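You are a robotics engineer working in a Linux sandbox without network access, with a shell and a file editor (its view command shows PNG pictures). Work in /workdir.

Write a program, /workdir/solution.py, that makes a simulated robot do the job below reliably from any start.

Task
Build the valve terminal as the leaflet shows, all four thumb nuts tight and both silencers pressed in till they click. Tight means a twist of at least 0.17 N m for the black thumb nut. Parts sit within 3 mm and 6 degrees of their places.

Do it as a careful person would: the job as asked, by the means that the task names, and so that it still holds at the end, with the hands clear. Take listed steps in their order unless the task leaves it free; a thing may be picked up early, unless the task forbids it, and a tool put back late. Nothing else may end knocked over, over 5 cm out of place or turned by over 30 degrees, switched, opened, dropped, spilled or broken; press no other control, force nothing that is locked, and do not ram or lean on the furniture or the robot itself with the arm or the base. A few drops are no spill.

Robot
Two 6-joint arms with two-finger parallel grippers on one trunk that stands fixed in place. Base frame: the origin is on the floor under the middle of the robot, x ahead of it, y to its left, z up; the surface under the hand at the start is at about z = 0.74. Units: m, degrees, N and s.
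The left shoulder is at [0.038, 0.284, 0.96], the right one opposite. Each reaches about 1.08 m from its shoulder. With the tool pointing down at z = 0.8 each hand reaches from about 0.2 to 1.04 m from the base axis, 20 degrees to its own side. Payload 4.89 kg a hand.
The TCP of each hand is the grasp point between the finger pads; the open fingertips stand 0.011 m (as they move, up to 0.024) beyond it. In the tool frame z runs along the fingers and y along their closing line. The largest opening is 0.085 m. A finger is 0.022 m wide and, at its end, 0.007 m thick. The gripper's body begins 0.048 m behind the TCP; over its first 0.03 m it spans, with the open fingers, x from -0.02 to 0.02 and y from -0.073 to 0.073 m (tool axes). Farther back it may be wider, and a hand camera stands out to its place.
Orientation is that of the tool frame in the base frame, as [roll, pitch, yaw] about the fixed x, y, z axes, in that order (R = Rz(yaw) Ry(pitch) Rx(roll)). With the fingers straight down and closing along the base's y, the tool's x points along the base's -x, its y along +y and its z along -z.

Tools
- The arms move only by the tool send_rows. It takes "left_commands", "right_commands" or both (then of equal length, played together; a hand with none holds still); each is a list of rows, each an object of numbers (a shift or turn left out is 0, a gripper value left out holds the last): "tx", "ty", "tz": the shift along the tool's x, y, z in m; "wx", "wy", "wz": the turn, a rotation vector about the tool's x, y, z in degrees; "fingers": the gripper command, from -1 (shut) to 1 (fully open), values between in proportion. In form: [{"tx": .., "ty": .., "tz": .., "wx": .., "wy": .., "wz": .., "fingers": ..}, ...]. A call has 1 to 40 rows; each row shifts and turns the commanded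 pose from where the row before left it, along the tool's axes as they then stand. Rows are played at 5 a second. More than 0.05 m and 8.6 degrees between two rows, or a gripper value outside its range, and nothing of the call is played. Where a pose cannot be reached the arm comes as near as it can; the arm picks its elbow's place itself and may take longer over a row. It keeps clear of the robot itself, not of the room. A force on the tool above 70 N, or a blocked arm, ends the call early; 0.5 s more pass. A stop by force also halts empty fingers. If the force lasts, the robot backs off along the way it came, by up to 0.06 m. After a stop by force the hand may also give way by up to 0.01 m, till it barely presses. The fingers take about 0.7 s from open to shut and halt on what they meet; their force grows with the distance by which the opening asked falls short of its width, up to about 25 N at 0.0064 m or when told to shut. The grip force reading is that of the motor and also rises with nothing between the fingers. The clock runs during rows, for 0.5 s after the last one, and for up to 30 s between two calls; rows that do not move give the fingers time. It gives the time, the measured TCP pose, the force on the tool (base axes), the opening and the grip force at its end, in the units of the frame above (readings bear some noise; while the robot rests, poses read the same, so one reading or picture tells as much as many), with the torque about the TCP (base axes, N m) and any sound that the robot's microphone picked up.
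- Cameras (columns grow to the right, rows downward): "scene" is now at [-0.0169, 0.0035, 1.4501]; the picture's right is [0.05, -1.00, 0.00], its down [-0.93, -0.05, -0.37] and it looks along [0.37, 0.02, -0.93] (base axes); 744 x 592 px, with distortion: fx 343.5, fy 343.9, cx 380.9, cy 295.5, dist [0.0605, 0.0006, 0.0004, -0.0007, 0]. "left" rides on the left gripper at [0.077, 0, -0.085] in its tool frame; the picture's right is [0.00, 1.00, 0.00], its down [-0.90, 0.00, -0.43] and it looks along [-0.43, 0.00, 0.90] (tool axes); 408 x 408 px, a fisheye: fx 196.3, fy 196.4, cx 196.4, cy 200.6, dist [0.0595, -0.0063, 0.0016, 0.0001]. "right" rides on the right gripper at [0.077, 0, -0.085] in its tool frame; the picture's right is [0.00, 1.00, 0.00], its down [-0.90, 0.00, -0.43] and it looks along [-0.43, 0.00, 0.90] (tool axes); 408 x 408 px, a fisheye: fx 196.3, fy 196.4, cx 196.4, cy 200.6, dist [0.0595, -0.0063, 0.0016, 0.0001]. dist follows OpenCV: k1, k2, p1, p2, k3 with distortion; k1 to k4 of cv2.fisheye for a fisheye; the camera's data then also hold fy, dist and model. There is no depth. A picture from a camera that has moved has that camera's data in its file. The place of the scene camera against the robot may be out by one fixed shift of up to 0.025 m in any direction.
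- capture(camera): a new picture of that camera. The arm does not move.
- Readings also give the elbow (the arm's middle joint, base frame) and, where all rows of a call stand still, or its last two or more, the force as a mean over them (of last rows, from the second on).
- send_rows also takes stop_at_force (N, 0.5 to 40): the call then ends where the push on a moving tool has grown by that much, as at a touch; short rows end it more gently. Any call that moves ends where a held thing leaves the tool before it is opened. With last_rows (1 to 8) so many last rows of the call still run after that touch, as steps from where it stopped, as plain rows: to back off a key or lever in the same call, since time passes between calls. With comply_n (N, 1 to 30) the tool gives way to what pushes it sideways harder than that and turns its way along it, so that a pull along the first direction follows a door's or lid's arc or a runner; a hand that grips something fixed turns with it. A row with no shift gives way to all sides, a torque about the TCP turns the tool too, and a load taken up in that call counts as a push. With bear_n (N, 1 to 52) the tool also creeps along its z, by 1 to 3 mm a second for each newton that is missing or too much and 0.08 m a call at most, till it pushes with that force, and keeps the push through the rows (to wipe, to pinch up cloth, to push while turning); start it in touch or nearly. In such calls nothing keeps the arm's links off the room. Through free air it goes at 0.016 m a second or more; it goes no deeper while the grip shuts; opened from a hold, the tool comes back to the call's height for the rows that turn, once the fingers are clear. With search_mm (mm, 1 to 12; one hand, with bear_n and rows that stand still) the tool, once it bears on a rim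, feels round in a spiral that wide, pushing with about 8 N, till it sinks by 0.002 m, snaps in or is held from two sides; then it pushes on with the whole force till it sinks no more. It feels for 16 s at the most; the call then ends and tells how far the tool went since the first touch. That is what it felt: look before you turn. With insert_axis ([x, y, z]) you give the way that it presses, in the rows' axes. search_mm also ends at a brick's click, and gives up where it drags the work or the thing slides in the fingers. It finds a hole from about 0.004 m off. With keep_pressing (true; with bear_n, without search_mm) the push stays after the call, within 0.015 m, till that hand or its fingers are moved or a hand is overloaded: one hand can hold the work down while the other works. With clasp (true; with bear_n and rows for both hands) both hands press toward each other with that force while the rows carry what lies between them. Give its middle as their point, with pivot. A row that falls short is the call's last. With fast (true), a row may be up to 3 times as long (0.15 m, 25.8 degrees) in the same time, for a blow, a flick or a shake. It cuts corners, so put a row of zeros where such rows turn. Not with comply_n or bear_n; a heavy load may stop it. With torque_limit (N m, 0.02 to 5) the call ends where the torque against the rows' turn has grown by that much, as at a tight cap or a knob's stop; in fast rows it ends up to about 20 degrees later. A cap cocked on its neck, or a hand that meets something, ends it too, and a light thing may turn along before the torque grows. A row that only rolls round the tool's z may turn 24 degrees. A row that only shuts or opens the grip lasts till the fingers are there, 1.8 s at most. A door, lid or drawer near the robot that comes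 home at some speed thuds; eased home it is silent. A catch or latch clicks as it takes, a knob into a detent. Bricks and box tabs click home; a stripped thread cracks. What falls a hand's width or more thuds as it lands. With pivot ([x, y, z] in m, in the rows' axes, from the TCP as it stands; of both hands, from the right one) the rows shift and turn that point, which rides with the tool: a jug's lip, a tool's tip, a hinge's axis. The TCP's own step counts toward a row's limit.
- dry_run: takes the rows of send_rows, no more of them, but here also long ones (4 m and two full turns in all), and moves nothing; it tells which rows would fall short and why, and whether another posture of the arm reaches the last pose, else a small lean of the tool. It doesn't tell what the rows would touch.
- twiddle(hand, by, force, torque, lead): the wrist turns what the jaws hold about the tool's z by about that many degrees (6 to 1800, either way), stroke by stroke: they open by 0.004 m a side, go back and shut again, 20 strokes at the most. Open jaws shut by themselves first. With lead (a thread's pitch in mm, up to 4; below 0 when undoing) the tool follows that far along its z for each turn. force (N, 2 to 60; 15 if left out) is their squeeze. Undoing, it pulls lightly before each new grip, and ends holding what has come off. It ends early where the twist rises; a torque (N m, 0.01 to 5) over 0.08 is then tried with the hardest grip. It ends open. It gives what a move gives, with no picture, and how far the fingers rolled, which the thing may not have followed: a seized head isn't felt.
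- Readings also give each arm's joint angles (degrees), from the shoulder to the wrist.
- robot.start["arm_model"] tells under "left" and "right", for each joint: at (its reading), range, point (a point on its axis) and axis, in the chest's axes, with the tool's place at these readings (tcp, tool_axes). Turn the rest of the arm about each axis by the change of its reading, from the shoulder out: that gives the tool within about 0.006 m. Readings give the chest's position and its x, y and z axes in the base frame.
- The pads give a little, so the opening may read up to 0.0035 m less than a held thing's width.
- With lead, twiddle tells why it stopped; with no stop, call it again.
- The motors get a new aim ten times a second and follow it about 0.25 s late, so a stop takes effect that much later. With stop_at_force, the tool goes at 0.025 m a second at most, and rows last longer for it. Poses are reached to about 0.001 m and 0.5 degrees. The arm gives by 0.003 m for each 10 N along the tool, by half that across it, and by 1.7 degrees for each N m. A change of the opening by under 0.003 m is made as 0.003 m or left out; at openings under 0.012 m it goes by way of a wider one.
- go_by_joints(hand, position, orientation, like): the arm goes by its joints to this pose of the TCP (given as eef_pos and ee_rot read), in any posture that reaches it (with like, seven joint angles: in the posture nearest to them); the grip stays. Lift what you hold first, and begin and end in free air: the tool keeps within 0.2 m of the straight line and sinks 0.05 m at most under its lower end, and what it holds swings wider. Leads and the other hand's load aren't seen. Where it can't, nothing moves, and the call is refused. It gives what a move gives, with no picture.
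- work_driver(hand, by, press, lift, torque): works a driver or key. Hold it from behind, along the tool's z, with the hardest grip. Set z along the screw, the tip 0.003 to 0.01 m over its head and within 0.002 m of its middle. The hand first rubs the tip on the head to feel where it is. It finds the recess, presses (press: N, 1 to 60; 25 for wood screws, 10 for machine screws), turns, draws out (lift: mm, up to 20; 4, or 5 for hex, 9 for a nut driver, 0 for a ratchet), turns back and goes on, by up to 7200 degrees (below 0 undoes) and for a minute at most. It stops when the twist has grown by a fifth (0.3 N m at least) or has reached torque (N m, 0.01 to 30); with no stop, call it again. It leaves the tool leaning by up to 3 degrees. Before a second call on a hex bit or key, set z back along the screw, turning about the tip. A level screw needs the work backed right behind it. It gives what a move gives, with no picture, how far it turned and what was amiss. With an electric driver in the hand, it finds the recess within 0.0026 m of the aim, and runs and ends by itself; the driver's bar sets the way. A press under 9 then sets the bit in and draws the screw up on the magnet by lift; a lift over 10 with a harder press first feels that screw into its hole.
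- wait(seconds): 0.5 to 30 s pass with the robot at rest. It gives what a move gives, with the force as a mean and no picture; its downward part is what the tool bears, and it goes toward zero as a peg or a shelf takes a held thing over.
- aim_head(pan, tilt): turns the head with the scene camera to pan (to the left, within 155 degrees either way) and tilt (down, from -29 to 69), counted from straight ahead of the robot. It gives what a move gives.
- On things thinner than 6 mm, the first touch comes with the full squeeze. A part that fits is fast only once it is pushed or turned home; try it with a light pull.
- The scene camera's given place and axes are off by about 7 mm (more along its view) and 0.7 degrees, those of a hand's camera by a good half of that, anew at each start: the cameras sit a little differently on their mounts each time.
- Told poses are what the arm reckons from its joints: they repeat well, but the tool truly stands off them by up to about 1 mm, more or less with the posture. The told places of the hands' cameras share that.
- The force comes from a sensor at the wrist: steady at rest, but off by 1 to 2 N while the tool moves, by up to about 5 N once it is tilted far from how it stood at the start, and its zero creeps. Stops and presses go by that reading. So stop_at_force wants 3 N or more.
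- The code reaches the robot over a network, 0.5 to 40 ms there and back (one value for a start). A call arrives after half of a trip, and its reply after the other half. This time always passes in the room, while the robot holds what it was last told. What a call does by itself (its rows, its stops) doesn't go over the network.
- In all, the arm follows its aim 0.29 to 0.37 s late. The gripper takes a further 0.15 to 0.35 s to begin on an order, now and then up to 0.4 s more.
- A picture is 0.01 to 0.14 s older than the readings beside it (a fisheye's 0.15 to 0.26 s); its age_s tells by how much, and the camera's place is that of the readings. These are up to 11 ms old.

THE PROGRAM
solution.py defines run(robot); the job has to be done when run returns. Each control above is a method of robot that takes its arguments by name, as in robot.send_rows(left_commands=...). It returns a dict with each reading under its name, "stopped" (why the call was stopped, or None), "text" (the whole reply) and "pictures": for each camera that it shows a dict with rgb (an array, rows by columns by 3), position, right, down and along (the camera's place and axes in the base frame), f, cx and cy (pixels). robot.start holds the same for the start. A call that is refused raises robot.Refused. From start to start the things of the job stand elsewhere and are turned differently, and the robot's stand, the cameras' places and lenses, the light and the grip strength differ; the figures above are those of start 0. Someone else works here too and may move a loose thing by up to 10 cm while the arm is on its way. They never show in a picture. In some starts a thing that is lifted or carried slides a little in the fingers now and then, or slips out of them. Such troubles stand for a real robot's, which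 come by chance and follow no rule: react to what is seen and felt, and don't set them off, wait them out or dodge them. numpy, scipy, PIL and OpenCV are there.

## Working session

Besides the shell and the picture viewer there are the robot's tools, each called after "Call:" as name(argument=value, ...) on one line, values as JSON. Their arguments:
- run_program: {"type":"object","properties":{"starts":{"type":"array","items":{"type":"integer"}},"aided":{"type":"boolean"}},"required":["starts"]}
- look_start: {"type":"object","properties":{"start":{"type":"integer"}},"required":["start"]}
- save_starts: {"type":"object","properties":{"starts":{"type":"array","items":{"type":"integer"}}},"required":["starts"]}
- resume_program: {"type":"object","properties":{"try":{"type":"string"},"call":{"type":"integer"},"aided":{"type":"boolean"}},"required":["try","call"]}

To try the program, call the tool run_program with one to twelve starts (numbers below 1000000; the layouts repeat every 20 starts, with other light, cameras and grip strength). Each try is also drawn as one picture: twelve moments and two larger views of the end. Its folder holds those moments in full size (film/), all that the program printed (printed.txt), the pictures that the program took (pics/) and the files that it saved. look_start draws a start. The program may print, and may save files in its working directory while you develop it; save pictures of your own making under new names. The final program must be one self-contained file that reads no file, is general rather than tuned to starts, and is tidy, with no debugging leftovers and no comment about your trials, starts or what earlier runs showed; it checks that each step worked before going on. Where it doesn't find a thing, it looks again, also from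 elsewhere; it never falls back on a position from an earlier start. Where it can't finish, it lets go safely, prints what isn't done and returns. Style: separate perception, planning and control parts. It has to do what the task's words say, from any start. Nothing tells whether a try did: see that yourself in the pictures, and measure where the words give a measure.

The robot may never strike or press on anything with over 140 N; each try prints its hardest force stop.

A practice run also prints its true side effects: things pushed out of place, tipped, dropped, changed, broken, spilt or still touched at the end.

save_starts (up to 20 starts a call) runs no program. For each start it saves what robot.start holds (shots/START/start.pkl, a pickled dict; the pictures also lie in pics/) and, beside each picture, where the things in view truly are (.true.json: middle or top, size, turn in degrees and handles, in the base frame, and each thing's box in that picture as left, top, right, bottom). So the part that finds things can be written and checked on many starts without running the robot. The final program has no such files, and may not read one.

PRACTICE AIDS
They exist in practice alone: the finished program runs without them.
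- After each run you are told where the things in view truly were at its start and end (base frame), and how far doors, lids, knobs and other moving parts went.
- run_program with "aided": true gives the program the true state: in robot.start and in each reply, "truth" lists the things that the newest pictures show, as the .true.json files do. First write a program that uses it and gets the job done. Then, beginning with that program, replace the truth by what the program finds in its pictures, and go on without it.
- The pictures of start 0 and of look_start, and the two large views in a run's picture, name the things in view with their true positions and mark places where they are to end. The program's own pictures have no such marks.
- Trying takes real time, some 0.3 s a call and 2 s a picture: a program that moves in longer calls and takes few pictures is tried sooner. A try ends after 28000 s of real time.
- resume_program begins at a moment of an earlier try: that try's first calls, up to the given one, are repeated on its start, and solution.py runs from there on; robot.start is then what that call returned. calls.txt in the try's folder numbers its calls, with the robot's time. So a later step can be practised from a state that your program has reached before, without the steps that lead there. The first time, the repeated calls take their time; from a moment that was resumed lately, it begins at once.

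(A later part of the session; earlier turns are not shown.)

```bash
cd /workdir/dev; cat src/p_hand.py src/q_job.py
```

```text
# =====================================================================================
# Control
# =====================================================================================

class Setback(Exception):
    """A step did not work out as planned."""


@dataclass(eq=False)
class Load(Part):
    """A held part; its pose is in the tool frame."""
    grasp: Grasp = None


class Hand:
    """One arm with its gripper and camera. Its aim is the pose that the arm was last told to take."""

    def __init__(self, robot, name):
        self.robot, self.name, self.reply = robot, name, robot.start
        self.arm = Arm(robot.start["arm_model"][name], np.array(robot.start["chest position"]))
        self.aim, self.load, self.camera, self.snaps = self.tool, None, None, 0

    def reading(self, key):
        return self.reply[f"{self.name}_{key}"]

    @property
    def tool(self):
        return pose(self.reading("eef_pos"), Rotation.from_euler("xyz", self.reading("ee_rot"), degrees=True).as_matrix())

    @property
    def width(self):
        return self.load.grasp.width if self.load else self.reading("width")

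    @property
    def twist(self):
        """The torque with which the hand turns something clockwise, with the sensor's offset."""
        return self.reading("torque")[2]

    def holds(self, width):
        return -0.0045 < self.reading("width") - width < 0.0025 and self.reading("grasp_force") > 2

    def space(self, obstacles):
        return Space(self.arm, obstacles, self.width, self.load)

    def rows(self, poses):
        steps = [inverse(a) @ b for a, b in zip([self.aim, *poses], poses)]
        return [dict(zip(("tx", "ty", "tz", "wx", "wy", "wz"), np.r_[step[:3, 3], spin_of(step[:3, :3])].tolist()))
                for step in steps]

    def path(self, corners, step=0.04, turn=8.0, pause=1):
        poses = []
        for start, corner in zip([self.aim, *corners], corners):
            if max(gap(start, corner) / np.array([1e-5, 0.01])) > 1:
                poses += glide(self.arm, start, corner, step, turn) + [corner] * pause
        return poses or [self.aim]

    def send(self, rows, **options):
        """Play rows. Tells whether the robot stopped them early."""
        self.reply = self.robot.send_rows(**{f"{self.name}_commands": rows}, **options)
        self.snaps += "heard: snap" in self.reply["text"]
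        if self.load and not self.holds(self.load.grasp.width):
            name, self.aim, self.load = self.load.kind.name, self.tool, None
            raise Setback(f"the {name} slipped out of the fingers")
        return bool(self.reply["stopped"])

    def play(self, poses, **options):
        for first in range(0, len(poses), 40):
            batch = poses[first:first + 40]
            stopped = self.send(self.rows(batch), **options)
            self.aim = batch[-1]
            distance, angle = gap(self.aim, self.tool)
            if stopped or distance > 0.02 or angle > 10:
                return True
        return False

    def rest(self):
        """Wait till the arm stands still."""
        for _ in range(5):
            before = self.tool
            self.reply = self.robot.wait(seconds=0.5)
            if max(gap(before, self.tool) / np.array([0.0003, 0.15])) < 1:
                return

    def reaches(self, *corners):
        """Whether the robot can follow a way without meeting itself."""
        rows = self.rows(self.path(corners, step=0.1, turn=25, pause=0))
        return len(rows) <= 40 and "every row" in self.robot.dry_run(**{f"{self.name}_commands": rows})["text"]

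    def move(self, *corners):
        """Go through free air, and make sure of having arrived."""
        for way in (corners, corners[-1:], corners[-1:]):
            stopped = self.play(self.path(way, pause=2))
            if stopped or gap(self.aim, self.tool)[0] > MM:
                self.rest()
            distance, angle = gap(self.aim, self.tool)
            if not stopped and distance < 1.2 * MM and angle < 0.7:
                error = inverse(self.aim) @ self.tool
                self.aim = self.aim @ pose(0.3 * error[:3, 3], spin(0.3 * spin_of(error[:3, :3])))
                return
            self.aim = self.tool
            if stopped:
                break
        if stopped or distance > 3 * MM:
            raise Setback("the arm did not get where it was sent")

    def travel(self, goal, obstacles):
        """Go round the obstacles to a pose. Tells whether there was a way."""
        route = self.space(obstacles).route(self.aim, goal)
        if not route or not self.reaches(*route):
            return False
        self.move(*route)
        return True

    def feel(self, goal, step=MM, force=4):
        """Go straight toward a pose till something is touched. Tells whether that happened."""
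        way = unit(goal[:3, 3] - self.aim[:3, 3])
        touched = self.play(self.path([goal], step), stop_at_force=force)
        if touched:
            self.aim = shifted(goal, way * ((self.tool - goal)[:3, 3] @ way))
        return touched

    def roll(self, angle, per_row=24, advance=0.0, **options):
        """Turn about the fingers' axis, clockwise from above if positive. Gives the angle turned."""
        count, before = int(np.ceil(abs(angle) / per_row)) or 1, self.reading("joint angles")[-1]
        if self.send([{"wz": float(angle / count), "tz": float(advance / count)}] * count + [{}] * 2, **options):
            self.rest()
            self.aim = self.tool
        else:
            self.aim = self.aim @ pose(Z * advance, spin(Z * angle))
        return abs(self.reading("joint angles")[-1] - before)

    def bear(self, force):
        self.send([{}] * 5, bear_n=force)
        self.aim = shifted(self.aim, Z * (self.tool - self.aim)[2, 3])

    def set_opening(self, width):
        self.send([{"fingers": float(2 * width / 0.085 - 1)}])

    def let_go(self, width):
        self.load = None
        self.set_opening(width)

    def withdraw(self, distance=STAND_OFF):
        self.move(backed(self.aim, distance))

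    def picture(self):
        self.rest()
        data = self.robot.capture(camera=self.name)["pictures"][self.name]
        self.camera = self.camera or Camera(data, CAMERA_MOUNT)
        return Picture(data["rgb"], self.camera, self.tool, hand_shape(round(self.width / MM)))


def spread_views(earlier, slant):
    """A merit for viewpoints: that far off the vertical, and away from the earlier directions."""
    return lambda tool, sight: (min([60] + [angle_between(sight, other) for other in earlier]) / 40
                                - abs(angle_between(sight, Z) - slant) / 40)


class Lookout:
    """Takes the hands where their cameras see what the bench needs to know. One hand works, the other is parked."""

    TRAVEL_WIDTH = 0.04

    def __init__(self, robot):
        self.robot, self.hands = robot, [Hand(robot, name) for name in HANDS]
        self.hand = self.bench = None
        self.sweeps = 0

    def use(self, arm):
        """Make the hand of that arm the working one; with None both are parked."""
        if self.hand and self.hand.arm is not arm:
            middle = pointing_down((0.45, 0.25 * self.hand.arm.side, 1.1))
            obstacles = self.bench.obstacles()
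            if not self.hand.travel(self.hand.arm.park, obstacles) and not (
                    self.hand.travel(middle, obstacles) and self.hand.travel(self.hand.arm.park, obstacles)):
                raise Setback("there is no way to park the arm")
        self.hand = next((hand for hand in self.hands if hand.arm is arm), None)
        return self.hand

    def take_stock(self):
        for hand in self.hands:
            hand.move(raised(hand.aim, 1.15), hand.arm.park)
            hand.set_opening(self.TRAVEL_WIDTH)
        self.look_over_table()
        for hand in self.hands:
            self.use(hand.arm)
            self.calibrate_camera()
        self.sweep()

    def look_over_table(self):
        for pan, tilt in ((0, 55), (0, 65), (25, 55), (-25, 55), (0, 40)):
            self.robot.aim_head(pan=pan, tilt=tilt)
            data = self.robot.capture(camera="scene")["pictures"]["scene"]
            axes = Rotation.from_matrix(np.c_[data["right"], data["down"], data["along"]]).as_matrix()
            picture = Picture(data["rgb"], Camera(data, pose()), pose(data["position"], axes))
            mat = find_mat(picture)
            if mat:
                self.bench = Bench(picture, mat)
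                return
        raise Setback("the work mat is nowhere to be seen")

    def look(self, target, distance, merit, more_obstacles=()):
        """A list with one picture of the target from the best viewpoint; empty if none can be reached."""
        obstacles = self.bench.obstacles() + list(more_obstacles)
        for tool in itertools.islice(self.hand.space(obstacles).viewpoints(self.hand.aim, target, distance, merit), 12):
            if self.hand.travel(tool, obstacles):
                return [self.hand.picture()]
        return []

    def look_round(self, target, distance, count, slant=25, earlier=()):
        """The earlier pictures and so many more of the target, each from another side."""
        pictures = list(earlier)
        for _ in range(count):
            pictures += self.look(target, distance, spread_views([unit(p.eye - target) for p in pictures], slant))
        if len(pictures) < 2:
            raise Setback("the camera cannot get to where it should look from")
        return pictures

    def calibrate_camera(self):
        """Learn how the working hand's camera sits on its mount, and where the manifold stands."""
        bench = self.bench
        doubt = [bench.leaflet.moved(-bench.mat.pose[:3, 1] * 0.05)]
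        rolled = lambda yaw: lambda tool, sight: sight[2] - gap(tool, pointing_down(0 * Z, yaw * self.hand.arm.side))[1] / 60
        for distance in (0.28, 0.36, 0.24):
            pictures = self.look(bench.manifold.middle, distance, rolled(0), doubt)
            if not pictures:
                continue
            bench.manifold = orient_manifold(bench.manifold, pictures)
            middle = carry(bench.manifold.pose, (-0.026, 0, 0))
            for yaw in (-100, -10, 80):
                pictures += self.look(middle, 0.17, rolled(yaw), doubt)
            pictures += self.look(middle, 0.2, lambda tool, sight: -angle_between(sight, Z - 0.6 * X) / 30, doubt)
            self.hand.camera.mount = CAMERA_MOUNT
            if calibrate(bench.manifold, pictures, []) > 0.42:
                bench.refine_furniture(pictures)
                return
            bench.manifold = find_manifold(pictures, bench.mat, bench.leaflet)
        raise Setback("the manifold cannot be made out")

    def sweep(self):
        """Look over the whole work area, each time from other places."""
        across, rows, slant = (((0, 0.21, 0.42), (-0.1, 0.12), 0), ((0.08, 0.28, 0.48), (-0.14, 0.02, 0.22), 25),
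                               ((-0.05, 0.14, 0.35, 0.5), (-0.08, 0.1, 0.3), 35))[self.sweeps % 3]
        self.sweeps += 1
        pictures = []
        for hand in sorted(self.hands, key=lambda hand: hand is not self.hand):
            self.use(hand.arm)
            for number, y in enumerate(rows):
                for x in across[::(-1) ** number]:
                    target = carry(self.bench.mat.pose, (-hand.arm.side * x, y, 0))
                    pictures += self.look(target, 0.27, lambda tool, sight: -abs(angle_between(sight, Z) - slant) / 30
                                          - gap(tool, pointing_down(0 * Z))[1] / (100 + 10 * slant))
        self.bench.refine_furniture(pictures)
        self.bench.update_parts(pictures)

    def search_near(self, point):
        """Look for parts round a point, and make sure of the manifold if that is in view."""
        target = np.r_[point[:2], MAT_TOP + 0.02]
        pictures = self.look_round(target, 0.24, 3)
        if np.linalg.norm(self.bench.manifold.middle - target) < 0.2 and not self.bench.track_manifold(pictures):
            self.bench.regain_manifold(pictures)
        self.bench.update_parts(pictures, target)

    def examine(self, part):
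        """The part as close pictures show it, and those pictures."""
        point, pictures = part.middle, []
        for slant in (25, 38):
            pictures = self.look_round(point, 0.17, 2, slant, pictures)
            self.bench.update_parts(pictures, point)
            found = [other for other in self.bench.loose
                     if other.kind is part.kind and np.linalg.norm(other.middle - point) < 0.02]
            if not found:
                raise Setback(f"the {part.kind.name} is no longer where it was seen")
            if found[0].pose[2, 2] > 0.998 and not self.bench.terrain.uneven(point):
                break
        return found[0], pictures


def ring(radius, count):
    return [spin(Z * angle) @ X * radius for angle in np.linspace(0, 360, count, endpoint=False)]


class Fitter:
    """Builds the terminal, step by step as the leaflet lists them."""

    ATTEMPTS = 14
    CLEAR_OF_STUDS = 0.095
    PROBES = [0 * Z] + ring(1.7 * MM, 6) + ring(3.4 * MM, 12)
    PITCH = MM
    TIGHT = 0.22

    def __init__(self, robot):
        self.robot, self.lookout = robot, Lookout(robot)
        self.done, self.failed_grasps, self.last_handled = [], [], None

    @property
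    def bench(self):
        return self.lookout.bench

    @property
    def hand(self):
        return self.lookout.hand

    def build(self):
        self.lookout.take_stock()
        for slot in LEAFLET_STEPS:
            self.complete(slot)
            self.done.append(slot)

    def complete(self, slot):
        fasten = {THUMB_NUT: self.tighten, MUFFLER: self.press_home}.get(slot.kind, lambda slot: None)
        self.lookout.sweeps = 1
        for _ in range(self.ATTEMPTS):
            try:
                self.put_aside()
                if slot not in self.bench.filled:
                    self.advance(slot)
                if slot in self.bench.filled:
                    return fasten(slot)
            except (Setback, self.robot.Refused) as reason:
                print(f"{slot.name}: {reason}")
                self.get_clear()
        raise Setback(f"the {slot.name} could not be fitted")

    def get_clear(self):
        if self.hand and self.hand.aim[2, 3] < TABLE_HEIGHT + 0.2:
            with contextlib.suppress(Setback):
                self.hand.feel(shifted(self.hand.aim, Z * 0.05), 0.005, 10)

    def planner(self, part, slot):
        def penalty(hand):
            return lambda tool: 0.5 * (hand is not self.hand) + 1.5 * sum(
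                max(gap(tool, failed) / np.array([0.008, 20])) < 1 for failed in self.failed_grasps)
        return Planner(self.bench, part, slot, {hand.arm: penalty(hand) for hand in self.lookout.hands})

    def choose_part(self, slot):
        """A loose part for the slot. If one is missing, it is looked for first."""
        if self.bench.spares(slot.kind)[1] and self.last_handled is not None:
            point, self.last_handled = self.last_handled, None
            self.lookout.search_near(point)
        while not self.bench.spares(slot.kind)[0]:
            if self.lookout.sweeps > 3:
                raise Setback(f"no {slot.kind.name} can be found")
            self.lookout.sweep()
        seat = self.bench.seat(slot)[:3, 3]
        return min(self.bench.spares(slot.kind)[0], key=lambda part: np.linalg.norm(part.middle - seat))

    def advance(self, slot):
        """Make one move: bring a part to the slot, or put it where it can be taken better."""
        part = self.choose_part(slot)
        first = next(self.planner(part, slot).transfers(), None)
        self.lookout.use(first.arm if first else min((hand.arm for hand in self.lookout.hands),
                                                     key=lambda arm: np.linalg.norm(arm.base - part.middle)))
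        self.last_handled = part.middle
        part, pictures = self.lookout.examine(part)
        transfer = self.approach(part, slot)
        self.take(part, transfer.grasp, pictures)
        if transfer.final:
            self.mount(slot, inverse(self.bench.seat(slot)) @ transfer.target)
        else:
            self.set_down(transfer.target)

    def approach(self, part, slot):
        """Bring a hand before the part, for the best transfer that the robot can carry out."""
        for transfer in itertools.islice(self.planner(part, slot).transfers(), 24):
            hand, grip = self.lookout.use(transfer.arm), transfer.grasp.pose
            start, end = part.pose @ grip, transfer.target @ grip
            if (hand.reaches(backed(start, STAND_OFF), start, shifted(start, Z * 0.1))
                    and hand.reaches(shifted(end, Z * 0.1), end, backed(end, STAND_OFF))
                    and hand.travel(backed(start, STAND_OFF), self.bench.obstacles())):
                return transfer
        raise Setback(f"there is no way to take the {part.kind.name}")

    def take(self, part, grasp, pictures):
        hand, opening = self.hand, grasp.width + SPREAD_TO_TAKE
        hand.set_opening(opening)
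        if not self.bench.confirm(part, pictures + [hand.picture()]):
            raise Setback(f"the {part.kind.name} has moved")
        tool = part.pose @ grasp.pose
        hand.move(backed(tool, STAND_OFF - 0.005))
        blocked = hand.feel(tool, 0.005, 5)
        if not blocked:
            hand.move(tool)
            hand.set_opening(0)
        if blocked or not hand.holds(grasp.width):
            self.failed_grasps.append(tool)
            hand.set_opening(opening)
            hand.withdraw()
            raise Setback(f"the fingers did not get round the {part.kind.name}")
        self.bench.loose.remove(part)
        off = (inverse(tool) @ hand.tool)[:3, 3] * (1, 0, 1)
        hand.load = Load(part.shape, inverse(grasp.pose @ pose(off)), part.kind, part.quality, grasp)
        space = hand.space(self.bench.obstacles())
        lifts = [shifted(hand.aim, Z * height) for height in (0.03, 0.05, 0.07, 0.09)]
        if hand.feel(next((lift for lift in lifts if space.room(lift) > 0.005), lifts[-1]), 0.005, 12):
            hand.let_go(opening)
            hand.withdraw()
            raise Setback(f"the {part.kind.name} is caught on something")

    def carry_over(self, frame, height):
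        """Carry the load to that height above a pose of its own."""
        try:
            if not self.hand.travel(shifted(frame @ inverse(self.hand.load.pose), Z * height), self.bench.obstacles()):
                raise Setback("there is no way to carry the part")
        finally:
            self.last_handled = self.hand.tool[:3, 3]

    def set_down(self, frame):
        hand, load = self.hand, self.hand.load
        self.carry_over(frame, 0.03)
        tool = frame @ inverse(load.pose)
        if not hand.feel(shifted(tool, Z * 0.006), 0.003):
            hand.feel(shifted(tool, -Z * 0.008))
        self.bench.loose.append(Part(load.shape, frame, load.kind, load.quality))
        hand.let_go(load.grasp.width + SPREAD_TO_LET_GO)
        hand.withdraw()

    def put_aside(self):
        """Set down on the mat what the working hand still holds."""
        if not (self.hand and self.hand.load):
            return
        hand, load = self.hand, self.hand.load
        planner = self.planner(Part(load.shape, hand.aim @ load.pose, load.kind), None)
        for up in load.grasp.stands:
            for frame in itertools.islice(planner.spots(hand.arm, load.grasp, hand.aim, up), 6):
                if hand.reaches(frame @ load.grasp.pose):
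                    return self.set_down(frame)
        raise Setback(f"there is no place to put the {load.kind.name}")

    def sight_slot(self):
        """Measure the manifold, and the load if there is one, in a new picture."""
        hand, picture, held = self.hand, self.hand.picture(), []
        if hand.load:
            hand.load.pose = measure_load(hand.load, picture)
            held = [Body(hand.load.shape, picture.carrier @ hand.load.pose)]
        if not self.bench.track_manifold([picture], held):
            self.bench.regain_manifold(self.lookout.look_round(self.bench.manifold.middle, 0.27, 2))
            raise Setback("the manifold was not where it had been")
        return picture

    def mount(self, slot, spun):
        """Put the load on its stud or into its port, spun as planned if it is round."""
        hand, load = self.hand, self.hand.load
        seated = lambda: self.bench.seat(slot) @ spun @ inverse(load.pose)
        self.carry_over(self.bench.seat(slot) @ spun, self.CLEAR_OF_STUDS - slot.place[2] * MM)
        self.sight_slot()
        hand.move(raised(seated(), hand.aim[2, 3]))
        if hand.feel(shifted(seated(), Z * (slot.entry + 0.01)), 0.005):
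            raise Setback("something stands over the slot")
        self.sight_slot()
        hand.snaps = 0
        self.slide_home(slot, self.find_entry(slot, seated()))
        hand.let_go(load.grasp.width + SPREAD_TO_LET_GO)
        hand.withdraw()
        picture = self.sight_slot()
        if not slot.rest:
            distance, angle = self.bench.misfit(slot, [picture])
            if distance > 0.005 or angle > 5:
                raise Setback(f"the {slot.kind.name} does not sit at its place")
        self.bench.filled[slot] = slot.rest

    def find_entry(self, slot, seated):
        """Probe till the load goes over its stud or into its port. Gives the tool's pose for its place below."""
        hand = self.hand
        for probe in self.PROBES:
            tool = shifted(seated, probe)
            above = shifted(tool, Z * (slot.entry + 0.004))
            hand.move(raised(hand.aim, above[2, 3]), above)
            hand.feel(shifted(tool, Z * (slot.entry - 0.005)))
            if (hand.tool - tool)[2, 3] < slot.entry - 0.003:
                return tool
        hand.move(shifted(hand.aim, Z * 0.02))
        raise Setback(f"the {slot.kind.name} does not go on")

    def slide_home(self, slot, tool):
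        """Lower the load till it rests. If it lands on the dowel, it is swung a little about the stud."""
        hand, stud = self.hand, carry(self.bench.manifold.pose, np.array([slot.place[0], STUD_Y, 0]) * MM)
        for yaw in (0, 0, 1.3, -1.3, 2.6, -2.6):
            swung = pose(stud) @ turned(Z * yaw) @ pose(-stud) @ tool
            if yaw:
                hand.move(raised(swung, hand.aim[2, 3] + 0.003))
            height = (hand.aim - swung)[2, 3]
            if height < 0.016 or not hand.feel(shifted(swung, Z * 0.014), 0.004, 5):
                hand.feel(shifted(swung, Z * (slot.rest - 0.004)), force=5)
            if (hand.tool - swung)[2, 3] < slot.rest + 0.006:
                return

    def go_over(self, slot, choose):
        """Bring a hand above a slot. choose gives for an arm a tool pose there, or None."""
        for hand in sorted(self.lookout.hands, key=lambda hand: hand is not self.hand):
            tool = choose(hand.arm)
            if tool is not None and self.lookout.use(hand.arm).travel(backed(tool, STAND_OFF), self.bench.obstacles()):
                return hand
        raise Setback(f"no hand gets to the {slot.name}")

    def tighten(self, slot):
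        """Run a thumb nut down with a light grip, stroke by stroke, and tighten it with a firm one."""
        bench, grasp = self.bench, max(grasps_of(THUMB_NUT), key=lambda grasp: -grasp.cost - lean_of(grasp.pose))
        place = lambda: (bench.seat(slot, 1.5 * MM) @ grasp.pose)[:3, 3]
        around = [body for body in bench.obstacles() if gap(body.pose, bench.seat(slot, bench.filled[slot]))[0] > 1e-6]
        ranges = {hand.arm: screwing_range(hand.arm, around, pointing_down(place()), grasp.width) for hand in self.lookout.hands}
        hand = self.go_over(slot, lambda arm: pointing_down(place(), ranges[arm][0]) if len(ranges[arm]) > 8 else None)
        yaws, opening = ranges[hand.arm], grasp.width + SPREAD_TO_LET_GO
        hand.set_opening(opening)
        self.sight_slot()
        start, stroke = pointing_down(place(), yaws[0]), yaws[0] - yaws[-1]
        hand.move(backed(start, STAND_OFF - 0.005))
        try:
            if hand.feel(start, 0.005, 5):
                raise Setback("the fingers did not get round the thumb nut")
            self.screw(slot, start, stroke, grasp.width)
        finally:
            hand.let_go(opening)
            hand.withdraw()
        bench.filled[slot] = 0.0

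    def screw(self, slot, start, stroke, width):
        hand, turns, snug = self.hand, 0.0, False
        while turns < 2 * slot.rest / self.PITCH:
            firm = snug or turns > slot.rest / self.PITCH + 1
            hand.move(start)
            zero = hand.twist
            hand.set_opening(0 if firm else width - 0.0035)
            if not hand.holds(width):
                del self.bench.filled[slot]
                raise Setback("the thumb nut is not on its stud")
            if firm:
                angle, peak = self.turn_firmly(stroke, zero)
                if peak >= self.TIGHT - 0.03:
                    return
            else:
                angle = hand.roll(stroke, advance=self.PITCH * stroke / 360, torque_limit=0.1)
                snug = angle < stroke - 5
            turns += angle / 360
            hand.set_opening(width + SPREAD_TO_LET_GO)
            hand.roll(-angle)
        raise Setback("the thumb nut does not get tight")

    def turn_firmly(self, stroke, zero):
        """Turn till the twist shows that the nut is tight. Gives the angle turned and the highest twist."""
        hand, angle, peak = self.hand, 0.0, 0.0
        while angle < stroke - 6 and peak < self.TIGHT:
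            if peak < 0.05:
                angle += hand.roll(stroke - angle, per_row=8, torque_limit=0.06)
            else:
                angle += hand.roll(6 if peak < 0.12 else 3)
            peak = max(peak, hand.twist - zero)
        return angle, peak

    def press_home(self, slot):
        """Press a silencer in with the tips of the shut fingers till it clicks."""
        bench, snaps = self.bench, self.hand.snaps
        place = lambda: carry(bench.seat(slot), Z * (SILENCER.high[2] + fingertip(0)))

        def choose(arm):
            space, tools = Space(arm, bench.obstacles(), 0), [pointing_down(place(), yaw) for yaw in range(0, 360, 30)]
            return min((tool for tool in tools if space.room(shifted(tool, Z * 0.008)) > 0.003), default=None,
                       key=lambda tool: arm.strain(tool) + gap(tool, self.hand.aim)[1] / 300)

        hand = self.go_over(slot, choose)
        hand.set_opening(0)
        self.sight_slot()
        tool, hand.snaps = pose(place(), hand.aim[:3, :3]), snaps
        hand.move(shifted(tool, Z * 0.012))
        there = hand.feel(shifted(tool, -Z * 0.004))
        for force in (20, 28, 36):
            if there and not hand.snaps:
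                hand.bear(force)
        height = (hand.tool - tool)[2, 3]
        hand.withdraw()
        hand.set_opening(Lookout.TRAVEL_WIDTH)
        if not there:
            del bench.filled[slot]
            raise Setback("the silencer is not in its port")
        if not hand.snaps and height > slot.rest / 2:
            raise Setback("the silencer did not click")
        bench.filled[slot] = 0.0

    def finish(self):
        """Put down what is still held, take the hands away, and tell what is not done."""
        for step in (self.put_aside, lambda: self.lookout.use(None)):
            try:
                step()
            except (Setback, self.robot.Refused) as reason:
                print(reason)
        missing = [slot.name for slot in LEAFLET_STEPS if slot not in self.done]
        print("Not done: " + ", ".join(missing) if missing else "The valve terminal is built.")


def run(robot):
    fitter = Fitter(robot)
    try:
        fitter.build()
    except (Setback, robot.Refused) as reason:
        print(f"Stopping: {reason}")
    finally:
        fitter.finish()
```

```bash
cd /workdir/dev; cat src/a_geom.py src/b_shapes.py src/c_things.py src/d_picture.py
```

```text
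import contextlib
import functools
import itertools
from dataclasses import dataclass, replace

import cv2
import numpy as np
from scipy import ndimage
from scipy.optimize import least_squares
from scipy.spatial.transform import Rotation

# =====================================================================================
# Geometry.  Lengths are in metres, angles in degrees, poses are 4 x 4 matrices.
# =====================================================================================

MM = 0.001
X, Y, Z = np.eye(3)
HANDS = ("left", "right")


def unit(v):
    return v / (np.linalg.norm(v, axis=-1, keepdims=True) + 1e-12)


def pose(position=(0, 0, 0), rotation=np.eye(3)):
    result = np.eye(4)
    result[:3, :3], result[:3, 3] = rotation, position
    return result


def spin(vector):
    """The rotation matrix of a rotation vector."""
    return cv2.Rodrigues(np.radians(np.asarray(vector, float)))[0]


def spin_of(rotation):
    return Rotation.from_matrix(rotation).as_rotvec(degrees=True)


def turned(vector):
    return pose(rotation=spin(vector))


def shifted(frame, by):
    return pose(frame[:3, 3] + by, frame[:3, :3])


def raised(frame, height):
    """The pose moved up to that height, if it is lower."""
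    return shifted(frame, Z * max(0, height - frame[2, 3]))


def inverse(frame):
    return pose(-frame[:3, :3].T @ frame[:3, 3], frame[:3, :3].T)


def carry(frame, points):
    return np.asarray(points, float) @ frame[:3, :3].T + frame[:3, 3]


def angle_between(a, b):
    return np.degrees(np.arccos(np.clip(unit(a) @ unit(b), -1, 1)))


def swing(a, b):
    """The rotation vector of the shortest turn from direction a to direction b."""
    axis = np.cross(a, b)
    return unit(axis if np.linalg.norm(axis) > 1e-9 else np.cross(a, (0, 1, 0.01))) * angle_between(a, b)


def heading(vector):
    return np.degrees(np.arctan2(vector[1], vector[0]))


def wrap(angle):
    return (angle + 180) % 360 - 180


def gap(a, b):
    """Distance and angle between two poses."""
    return np.linalg.norm(a[:3, 3] - b[:3, 3]), np.linalg.norm(spin_of(a[:3, :3].T @ b[:3, :3]))


FINGERS_DOWN = np.diag([-1.0, 1.0, -1.0])


def pointing_down(position, yaw=0.0, lean=0.0):
    """A tool pose. At yaw 0 the camera is on the robot's side; a positive lean raises it."""
    return pose(position, spin(Z * yaw) @ spin(Y * lean) @ FINGERS_DOWN)


def backed(tool, distance):
    """A tool pose drawn back along its fingers."""
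    return shifted(tool, -tool[:3, 2] * distance)


def lean_of(tool):
    return angle_between(tool[:3, 2], -Z)

class Solid:
    """A convex prism between two outlines (in mm), and points along its edges.

    A smooth solid is round: its side edges show only as its outline.  A mark is a patch of
    paint on the solid listed before it.  Only the edges of sharp solids are looked for."""

    def __init__(self, low, high, paint=None, smooth=False, mark=False, sharp=True):
        low, high = np.array(low, float) * MM, np.array(high, float) * MM
        self.paint, self.mark, self.sharp, self.corners = paint, mark, sharp, np.vstack([low, high])
        self.middle = self.corners.mean(axis=0)
        low_next, high_next = np.roll(low, -1, axis=0), np.roll(high, -1, axis=0)
        sides = unit(np.cross(low_next - low, high - low))
        sides *= np.sign(np.sum(sides * (low - self.middle), axis=1))[:, None]
        lid = unit(np.cross(high[1] - high[0], high[2] - high[0]))
        lid *= np.sign(lid @ (high[0] - self.middle))
        self.lid, self.normals = lid, np.vstack([sides, lid, -lid])
        self.offsets = (self.corners @ self.normals.T).max(axis=0)
        edges = [(a, b, lid if mark else side, lid, False) for a, b, side in zip(high, high_next, sides)]
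        if not mark:
            edges += [(a, b, side, -lid, False) for a, b, side in zip(low, low_next, sides)]
            edges += [(*edge, smooth) for edge in zip(low, high, np.roll(sides, 1, axis=0), sides)]
        counts = [int(np.clip(np.linalg.norm(b - a) / (1.5 * MM), 1, 60)) for a, b, *_ in edges]
        start, end, one, other, self.smooth = (np.repeat(column, counts, axis=0) for column in zip(*edges))
        along = np.concatenate([(np.arange(count) + 0.5) / count for count in counts])
        self.points, self.tangents = start + along[:, None] * (end - start), unit(end - start)
        self.faces = np.stack([one, other])

    def blocks(self, eye, points):
        """Which of the points this solid hides from the eye."""
        closing = (points - eye) @ self.normals.T
        cuts = (self.offsets - self.normals @ eye) / np.where(closing == 0, 1e-12, closing)
        enter = np.where(closing < 0, cuts, -np.inf).max(axis=1)
        return (enter < np.where(closing >= 0, cuts, np.inf).min(axis=1)) & (enter > 0) & (enter < 0.995)


def box(x, y, z, paint=None, **options):
    outline = [(x[0], y[0]), (x[1], y[0]), (x[1], y[1]), (x[0], y[1])]
    return Solid([(*p, z[0]) for p in outline], [(*p, z[1]) for p in outline], paint, **options)


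def cylinder(x, y, radius, z, paint=None, top_radius=None, **options):
    angles = np.linspace(0, 2 * np.pi, 24 if radius > 5 else 16, endpoint=False)
    ring = lambda r, height: [(x + r * np.cos(a), y + r * np.sin(a), height) for a in angles]
    return Solid(ring(radius, z[0]), ring(top_radius or radius, z[1]), paint, smooth=True, **options)


def slab(x, outline, paint=None):
    """A prism along x with an outline in y and z."""
    return Solid([(x[0], *p) for p in outline], [(x[1], *p) for p in outline], paint)


def spot(x, y, z, radius, paint, facing=1):
    return cylinder(x, y, radius, (z, z + 0.02 * facing), paint, mark=True)


def patch(x, y, z, paint):
    return box(x, y, (z, z + 0.02), paint, mark=True)


class Shape:
    """A rigid thing made of solids."""

    def __init__(self, *solids):
        self.solids = solids
        self.hull = [solid for solid in solids if not solid.mark]
        self.corners = np.vstack([solid.corners for solid in self.hull])
        self.low, self.high = self.corners.min(axis=0), self.corners.max(axis=0)
        self.middle = (self.low + self.high) / 2
        self.normals = np.vstack([solid.normals for solid in self.hull])
        self.offsets = np.concatenate([solid.offsets for solid in self.hull])
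        self.firsts = np.cumsum([0] + [len(solid.offsets) for solid in self.hull[:-1]])
        self.skin = np.vstack([self.corners] + [s.points[::max(2, len(s.points) // 150)] for s in self.hull])

    def distance(self, points, limit):
        """How near the nearest of the points comes (negative inside), at most limit."""
        points = points[np.all((points > self.low - limit) & (points < self.high + limit), axis=1)]
        if not len(points):
            return limit
        heights = self.normals @ points.T - self.offsets[:, None]
        return min(limit, np.maximum.reduceat(heights, self.firsts, axis=0).min())


@dataclass(eq=False)
class Body:
    """A shape at a pose."""
    shape: Shape
    pose: np.ndarray

    @property
    def middle(self):
        return carry(self.pose, self.shape.middle)

    def moved(self, shift, turn=(0, 0, 0)):
        """The body shifted, and turned about its middle."""
        middle = self.middle
        return replace(self, pose=pose(middle + shift, spin(turn)) @ shifted(self.pose, -middle))

    def hides(self, eye, points):
        """Which of the points this body hides from the eye."""
        into = inverse(self.pose)
        eye, points = carry(into, eye), carry(into, np.atleast_2d(points))
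        return np.any([solid.blocks(eye, points) for solid in self.shape.hull], axis=0)

    def distance(self, other, limit):
        """The gap to another body (negative where they overlap), at most limit."""
        into = inverse(self.pose) @ other.pose
        corners = carry(into, other.shape.corners)
        if np.any(corners.min(axis=0) > self.shape.high + limit) or np.any(corners.max(axis=0) < self.shape.low - limit):
            return limit
        return min(self.shape.distance(carry(into, other.shape.skin), limit),
                   other.shape.distance(carry(inverse(into), self.shape.skin), limit))


# =====================================================================================
# The things of the job, and the hand.  Shapes are given in mm.
# =====================================================================================

TABLE_HEIGHT = 0.74
MAT_TOP = TABLE_HEIGHT + 0.012
MANIFOLD_TOP = MAT_TOP + 0.0374
STATIONS = (-104, -52, 0, 52)
STUD_Y = 24
PORTS = ((109.7, 25), (109.7, -25))


def fingertip(width):
    """How far the fingertips stand beyond the TCP at an opening; they move on an arc."""
    return np.sqrt(0.0572 ** 2 - (width / 2 - 0.0052) ** 2) - 0.0325


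@functools.lru_cache(maxsize=None)
def hand_shape(width_mm):
    """The gripper, its camera and the wrist in the tool frame."""
    tip, pad = fingertip(width_mm * MM) / MM, width_mm / 2
    links = (((-11, 11), [(pad, tip), (pad + 7.5, tip), (pad + 13, tip - 16), (pad + 13, tip - 38), (pad, tip - 38)]),
             ((-14, 14), [(pad + 3, tip - 39), (pad + 14, tip - 38), (pad + 31, tip - 45), (pad + 3, tip - 53)]),
             ((-20, 20), [(pad + 2, tip - 42), (pad + 13, tip - 45), (19, -84), (7, -84)]),
             ((-14, 14), [(pad + 15, tip - 48), (pad + 31, tip - 45), (69, -68), (66, -90), (20, -90)]))
    fingers = [slab(x, [(side * y, z) for y, z in outline]) for x, outline in links for side in (1, -1)]
    return Shape(*fingers, box((-20, 20), (-42, 42), (-97, -52)), box((-57, 38), (-38, 38), (-115, -76)),
                 cylinder(0, 0, 44, (-200, -97)), box((38, 100), (-17, 17), (-116, -78)))


CAMERA_MOUNT = pose((0.077, 0, -0.0843), spin(Y * -25.5) @ spin(Z * 90))
ARM_COLUMN = Shape(cylinder(0, 0, 85, (-260, 140)))
PARKED_ARM = Shape(box((-450, 100), (-130, 130), (-60, 300)))

TABLE = Shape(box((-800, 800), (-190, 700), (-70, -12)))
WORK_AREA = box((-570, 570), (-180, 480), (-13, -12))
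MAT = Shape(box((-400, 400), (-160, 160), (-12, 0), "teal"),
            box((-106, 66), (-155, -137), (0, 0.02), "grey", mark=True, sharp=False),
            *(cylinder(310, y, 10.5, (0, 18), "print", sharp=False) for y in (40, 100)))
LEAFLET = Shape(slab((-210, 210), [(-96, 0), (96, 0), (39, 265)], "print"))
MANIFOLD = Shape(
    box((-145, 145), (-66, 66), (-38, -30), "grey"),
    box((-130, 130), (-46, 46), (-30, 0), "grey"),
    *(spot(x, y, 0, 3.8, "black") for x in STATIONS for y in (-16, -4, 8)),
    box((-122, 70), (-64, -46), (-30, -9), "print", sharp=False),
    *(cylinder(x, STUD_Y, 2.8, (0, 27 if x > 0 else 71), "grey") for x in STATIONS),
    *(cylinder(x, -30, 2.5, (0, 10), "grey") for x in STATIONS),
    *(solid for x, y in PORTS for solid in (cylinder(x, y, 7.5, (0, 18), "grey"), spot(x, y, 18, 4.2, "black"))))


def valve_shape(paint):
    return Shape(box((-13, 13), (-45, 45), (0, 30), paint), spot(0, STUD_Y, 30, 3.2, "black"),
                 box((-12, 12), (-44, 8), (30, 44), paint), patch((-11, 11), (-21.5, -5.5), 44, "grey"),
                 spot(0, -34.4, 44.5, 3.5, "yellow"))


PLATE = Shape(box((-13, 13), (-45, 45), (0, 16), "red"),
              *(spot(0, y, z, 3.2, "black", facing) for y in (STUD_Y, -30) for z, facing in ((16, 1), (0, -1))),
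              patch((-9.5, 9.5), (-10, -6), 16, "lettering"))
COIL = Shape(box((-14, 14), (-16, 16), (0, 30), "black"),
             spot(0, 0, 30, 3.2, "black"), spot(0, 0, 0, 3.2, "black", facing=-1),
             box((-11, 11), (16, 30), (5, 25), "grey"), spot(0, 23.5, 25.5, 2.2, "yellow"))
NUT = Shape(cylinder(0, 0, 7, (0, 5), "black"), spot(0, 0, 0, 3.2, "black", facing=-1),
            cylinder(0, 0, 12.5, (5, 15), "black"), spot(0, 0, 15, 3.2, "black"))
SILENCER = Shape(cylinder(0, 0, 4, (0, 16), "grey"), cylinder(0, 0, 9, (16, 52), "grey"),
                 cylinder(0, 0, 9, (52, 55), "grey", top_radius=7))


@dataclass(eq=False)
class Kind:
    """A kind of part. In its own frame z is up when it is mounted."""
    name: str
    shape: Shape
    pinches: tuple  # closing axis, width, spot between the pads, and how far past it the fingertips may go
    stands: tuple  # the directions that may point up when it is set down on the mat
    round: bool = False
    twins: tuple = ()  # axes of half turns that leave its outline the same
    slants: tuple = ()  # tilts at which it may lean on an edge while its outline hardly shows it
    slot_lean: float = 1  # how far the hand may lean while mounting it

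    @property
    def paint(self):
        return self.shape.solids[0].paint

    @property
    def rests(self):
        """The directions that may point up when it is found on a flat surface."""
        return (Z, X, -Z) if self.round else (Z, X, -X, Y, -Y, -Z)


UPRIGHT, ON_END, ON_SIDE = ((0, 0, 1),), ((0, 1, 0), (0, -1, 0)), ((1, 0, 0), (-1, 0, 0))
VALVES = [Kind(f"{paint} valve", valve_shape(paint), stands=UPRIGHT + ON_END + ON_SIDE,
               pinches=((X, 26, (0, 0, 20), (10, 5, 0)), (X, 26, (0, -16, 22), (10, 5)), (X, 26, (0, 16, 16), (8, 4)),
                        (Z, 44, (0, -10, 22), (9, 4, 1, -2, -5, -8))))
          for paint in ("blue", "green", "orange")]
RED_PLATE = Kind("red plate", PLATE, stands=UPRIGHT + ON_END + ON_SIDE, twins=(X, Y, Z),
                 pinches=(*((X, 26, (0, y, 9), (5, 3, 1, -1.5, -5)) for y in (0, -16, 16)),
                          (Z, 16, (0, 0, 8), (9, 4, 1, -2, -5))))
SOLENOID = Kind("coil", COIL, stands=UPRIGHT + ON_END[:1] + ON_SIDE, twins=(Y,),
                pinches=((X, 28, (0, 0, 18), (8, 4, 0)), (Y, 46, (0, 7, 15), (8, 4, 0, -3, -6)),
                         (Z, 30, (0, 0, 15), (8, 4, 0, -3, -6))))
THUMB_NUT = Kind("thumb nut", NUT, stands=UPRIGHT + ON_END, round=True, slants=(28, 55, 125),
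                 pinches=((X, 25, (0, 0, 10), (6, 3, 0.5, -1.5)), (X, 25, (0, 0, 15), (9, 6, 4)),
                          (Z, 15, (0, 0, 7.5), (6, 3, -1))))
MUFFLER = Kind("silencer", SILENCER, stands=ON_END, round=True, slot_lean=62,
               pinches=((X, 18, (0, 0, 38), (6, 3, 1, -1)), (Z, 55, (0, 0, 27.5), (6, 3))))
KINDS = (*VALVES, RED_PLATE, SOLENOID, THUMB_NUT, MUFFLER)


@dataclass(eq=False)
class Part(Body):
    kind: Kind = None
    quality: float = 0.0


@dataclass(eq=False)
class Slot:
    """A part's place on the manifold, in mm.

    The part meets its stud or port at the height entry above that place, and stays at the
    height rest until it is screwed or pressed home."""
    name: str
    kind: Kind
    place: tuple
    entry: float
    rest: float = 0.0


LEAFLET_STEPS = (
    *(Slot(valve.name, valve, (x, 0, 0), 71 * MM) for valve, x in zip(VALVES, STATIONS)),
    Slot("red plate", RED_PLATE, (STATIONS[3], 0, 0), 27 * MM),
    *(Slot(f"coil on the {valve.name}", SOLENOID, (x, STUD_Y, 30), 41 * MM) for valve, x in zip(VALVES, STATIONS)),
    Slot("thumb nut on the red plate", THUMB_NUT, (STATIONS[3], STUD_Y, 16), 11 * MM, 5.7 * MM),
    *(Slot(f"thumb nut on the {valve.name}", THUMB_NUT, (x, STUD_Y, 60), 11 * MM, 5.7 * MM)
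      for valve, x in zip(VALVES, STATIONS)),
    *(Slot(f"silencer {number}", MUFFLER, (*port, 2), 16 * MM, 2.7 * MM) for number, port in enumerate(PORTS, 1)))

# =====================================================================================
# Perception
# =====================================================================================

class Camera:
    """A lens, its place on its carrier, and the colour that the mat has in its pictures."""

    FISHEYE_FIELD = 231

    def __init__(self, data, mount):
        self.mount, self.teal = mount, self.mat_colour(data["rgb"])
        height, width = data["rgb"].shape[:2]
        lens = np.array([[data["f"], 0, data["cx"]], [0, data["fy"], data["cy"]], [0, 0, 1]])
        fisheye = data["model"] == "fisheye"
        self.size = (640, 640) if fisheye else (width, height)
        self.focal = data["f"] * (1.1 if fisheye else 1)
        self.centre = np.array(self.size) / 2
        straight = np.array([[self.focal, 0, self.centre[0]], [0, self.focal, self.centre[1]], [0, 0, 1]])
        self.maps = (cv2.fisheye if fisheye else cv2).initUndistortRectifyMap(
            lens, np.array(data["dist"], float), np.eye(3), straight, self.size, cv2.CV_32FC1)
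        u, v = self.maps
        self.field = (u > 2) & (u < width - 3) & (v > 2) & (v < height - 3)
        if fisheye:
            self.field &= np.hypot(u - data["cx"], v - data["cy"]) < self.FISHEYE_FIELD

    @staticmethod
    def mat_colour(rgb):
        colours = cv2.blur(rgb, (5, 5)).reshape(-1, 3).astype(np.float32)
        red, green, blue = colours.T
        teal = (green > 35) & (red < 0.8 * green) & (red > 0.5 * green) & (abs(blue - 0.96 * green) < 0.16 * green)
        return np.median(colours[teal], axis=0) if teal.sum() > 300 else np.float32((64, 94, 90))


class Picture:
    """An undistorted picture. The carrier is the pose of what the camera rides on."""

    def __init__(self, rgb, camera, carrier, hand=None):
        self.camera, self.carrier = camera, carrier
        self.rgb = cv2.remap(rgb.astype(np.float32), *camera.maps, cv2.INTER_CUBIC)
        self.clear = camera.field.copy()
        if hand:
            self.clear &= ~self.mask(carrier, hand.hull[:-1], grow=3)

    @property
    def pose(self):
        return self.carrier @ self.camera.mount

    @property
    def eye(self):
        return self.pose[:3, 3]

    def pixels(self, local):
        return local[..., :2] / np.maximum(local[..., 2:], 0.002) * self.camera.focal + self.camera.centre

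    def project(self, points):
        return self.pixels(carry(inverse(self.pose), points))

    @staticmethod
    def read(image, pixels):
        """The values of an image at a list of pixels; zero outside."""
        column, row = np.round(pixels).astype(int).T
        inside = (column >= 0) & (column < image.shape[1]) & (row >= 0) & (row < image.shape[0])
        values = np.zeros((len(pixels),) + image.shape[2:], image.dtype)
        values[inside] = image[row[inside], column[inside]]
        return values

    def outlines(self, frame, solids):
        """For each solid the pixels whose convex hull it covers."""
        into = inverse(self.pose) @ frame
        for solid in solids:
            corners = carry(into, solid.corners)
            depth = corners[:, 2:] - 0.01
            if depth.min() < 0:
                ahead = depth[:, 0] > 0
                share = depth[ahead, None] / (depth[ahead, None] - depth[~ahead])
                cuts = corners[ahead, None] * (1 - share) + corners[~ahead] * share
                corners = np.vstack([corners[ahead], *cuts])
            yield self.pixels(corners)

    def mask(self, frame, solids, grow=0):
        """The pixels that these solids cover, grown by so many pixels."""
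        canvas = np.zeros(self.clear.shape, np.uint8)
        for outline in self.outlines(frame, solids):
            fill(canvas, outline, 1)
        spread = cv2.dilate if grow > 0 else cv2.erode
        return spread(canvas, np.ones((3, 3), np.uint8), iterations=abs(grow)) > 0

    def paints(self):
        """For each paint, how much each pixel looks like it, from -100 to 100.

        Bare mat and wood speak fully against a paint; other things less, as they may stand in front."""
        colour = cv2.GaussianBlur(self.rgb, (0, 0), 0.8).clip(0) / self.camera.teal * np.float32((0.63, 0.9, 0.9))
        red, green, blue = cv2.split(np.log(colour + 0.05))
        warm, cold, light = red - green, blue - green, np.log(colour.mean(axis=2) + 0.05)
        tint, hue = np.hypot(warm, cold), 0.55 * warm + cold
        margins = {
            "teal": [(0.17 - np.hypot(warm + 0.35, cold)) / 0.07, (light + 1) / 0.2],
            "wood": [(0.14 - np.hypot(warm - 0.15, cold + 0.3)) / 0.06, (light + 0.8) / 0.2],
            "blue": [(cold - 0.26) / 0.12],
            "green": [(-cold - 0.21) / 0.09, (-warm - 0.18) / 0.1],
            "orange": [(warm - 0.36) / 0.1, -hue / 0.08],
            "red": [(warm - 0.3) / 0.12, hue / 0.08],
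            "yellow": [(-cold - 0.15) / 0.1, (warm + 0.15) / 0.1, (0.4 - warm) / 0.1],
            "black": [np.maximum((0.19 - tint) / 0.07, (-light - 1.1 - np.maximum(tint, 2.5 * tint - 0.6)) / 0.2),
                      (0.1 - light) / 0.5],
            "grey": [(0.21 - tint) / 0.07, (light + 0.62) / 0.2]}
        paints = {paint: np.min(rules, axis=0).clip(-1, 1) for paint, rules in margins.items()}
        paints["black"] = cv2.dilate(paints["black"], np.ones((3, 3), np.uint8))
        floor = -0.3 - 0.7 * np.maximum(paints["teal"], paints.pop("wood")).clip(0)
        paints = {paint: (100 * np.maximum(likeness, floor) * self.clear).astype(np.int8)
                  for paint, likeness in paints.items()}
        return {**paints, "print": paints["grey"], "lettering": paints["red"]}


def fill(canvas, pixels, value):
    if len(pixels):
        cv2.fillConvexPoly(canvas, cv2.convexHull((pixels * 4 + 0.5).astype(np.int32)), value, shift=2)


def visible_edges(body, picture, others):
    """Points on the edges of a body that the picture shows, and the edges' directions."""
    eye = carry(inverse(body.pose), picture.eye)
    points, tangents = [], []
    for solid in body.shape.solids:
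        one, other = np.sum(solid.faces * (solid.points - eye), axis=2) < 0
        seen = np.where(solid.smooth, one ^ other, one | other) & solid.sharp
        points.append(carry(body.pose, solid.points[seen]))
        tangents.append(solid.tangents[seen] @ body.pose[:3, :3].T)
    points, tangents = np.vstack(points), np.vstack(tangents)
    seen = picture.read(picture.clear, picture.project(points))
    for blocker in [body, *others]:
        seen &= ~blocker.hides(picture.eye, points)
    return points[seen], tangents[seen]


def find_edges(picture, pixels, normals, reach):
    """How far along each normal the nearest strong step in colour lies, and a weight for it."""
    steps = np.arange(-reach - 1.5, reach + 1.51, 0.5)
    line = pixels[:, None] + steps[None, :, None] * normals[:, None]
    beside = (normals[:, None, ::-1] * (1, -1))
    profile = sum(cv2.remap(picture.rgb, (line + k * beside).astype(np.float32), None, cv2.INTER_CUBIC)
                  for k in (-1, 0, 1)) / 3
    rise, steps = np.linalg.norm(profile[:, 4:] - profile[:, :-4], axis=2), steps[2:-2]
    peak = (rise * np.exp(-0.5 * (steps / reach) ** 2))[:, 1:-1].argmax(axis=1) + 1
    before, top, after = (rise[np.arange(len(peak)), peak + k] for k in (-1, 0, 1))
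    nudge = 0.5 * (before - after) / np.minimum(before - 2 * top + after, -1e-6)
    return steps[peak] + 0.5 * nudge.clip(-1, 1), np.clip((top - 7) / 22, 0, 1) * (abs(nudge) < 1)


def fit_edges(body, pictures, others, slack, axes=np.eye(3), reach=4, calibrate=False):
    """Move a body till its edges lie on those in the pictures.

    slack tells how far it may be expected to shift along and turn about the axes.  With calibrate,
    the mount of the pictures' camera is corrected too.  Gives the share of the edges that agree."""
    stiffness = 1 / np.r_[slack, [0.003] * 3, [0.4] * 3] ** 2
    total, share = np.zeros(12), 0.0
    for reach in [reach] * 3 + [max(2, reach / 2)] * 2 + [1.5] * 2:
        rows, middle = [], body.middle
        for picture in pictures:
            points, tangents = visible_edges(body, picture, others)
            if not len(points):
                continue
            pixels = picture.project(points)
            normals = unit(picture.project(points + tangents * 1e-4) - pixels)[:, ::-1] * (1, -1)
            pull = np.stack([np.sum((picture.project(points + axis * 1e-5) - pixels) * normals, axis=1) / 1e-5
                             for axis in np.eye(3)], axis=1)
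            lens = -picture.pose[:3, :3] * calibrate
            rows.append(np.c_[pull @ axes, np.radians(np.cross(points - middle, pull)) @ axes,
                              pull @ lens, np.radians(np.cross(points - picture.eye, pull)) @ lens,
                              np.transpose(find_edges(picture, pixels, normals, reach))])
        if not rows:
            return 0.0
        slopes, misses, strengths = np.split(np.vstack(rows), [12, 13], axis=1)
        step = np.zeros((12, 1))
        for _ in range(5):
            weighted = slopes * strengths / (1 + ((misses - slopes @ step) / (0.25 * reach)) ** 2)
            step = np.linalg.solve(weighted.T @ slopes + np.diag(stiffness),
                                   weighted.T @ misses - (stiffness * total)[:, None])
        shift, turn, mount_shift, mount_turn = step.reshape(4, 3)
        body.pose = body.moved(axes @ shift, axes @ turn).pose
        if calibrate:
            pictures[0].camera.mount = pictures[0].camera.mount @ pose(mount_shift, spin(mount_turn))
        total += step.ravel()
        share = np.mean((strengths > 0.1) & (abs(misses) < 0.8))
    return share
```

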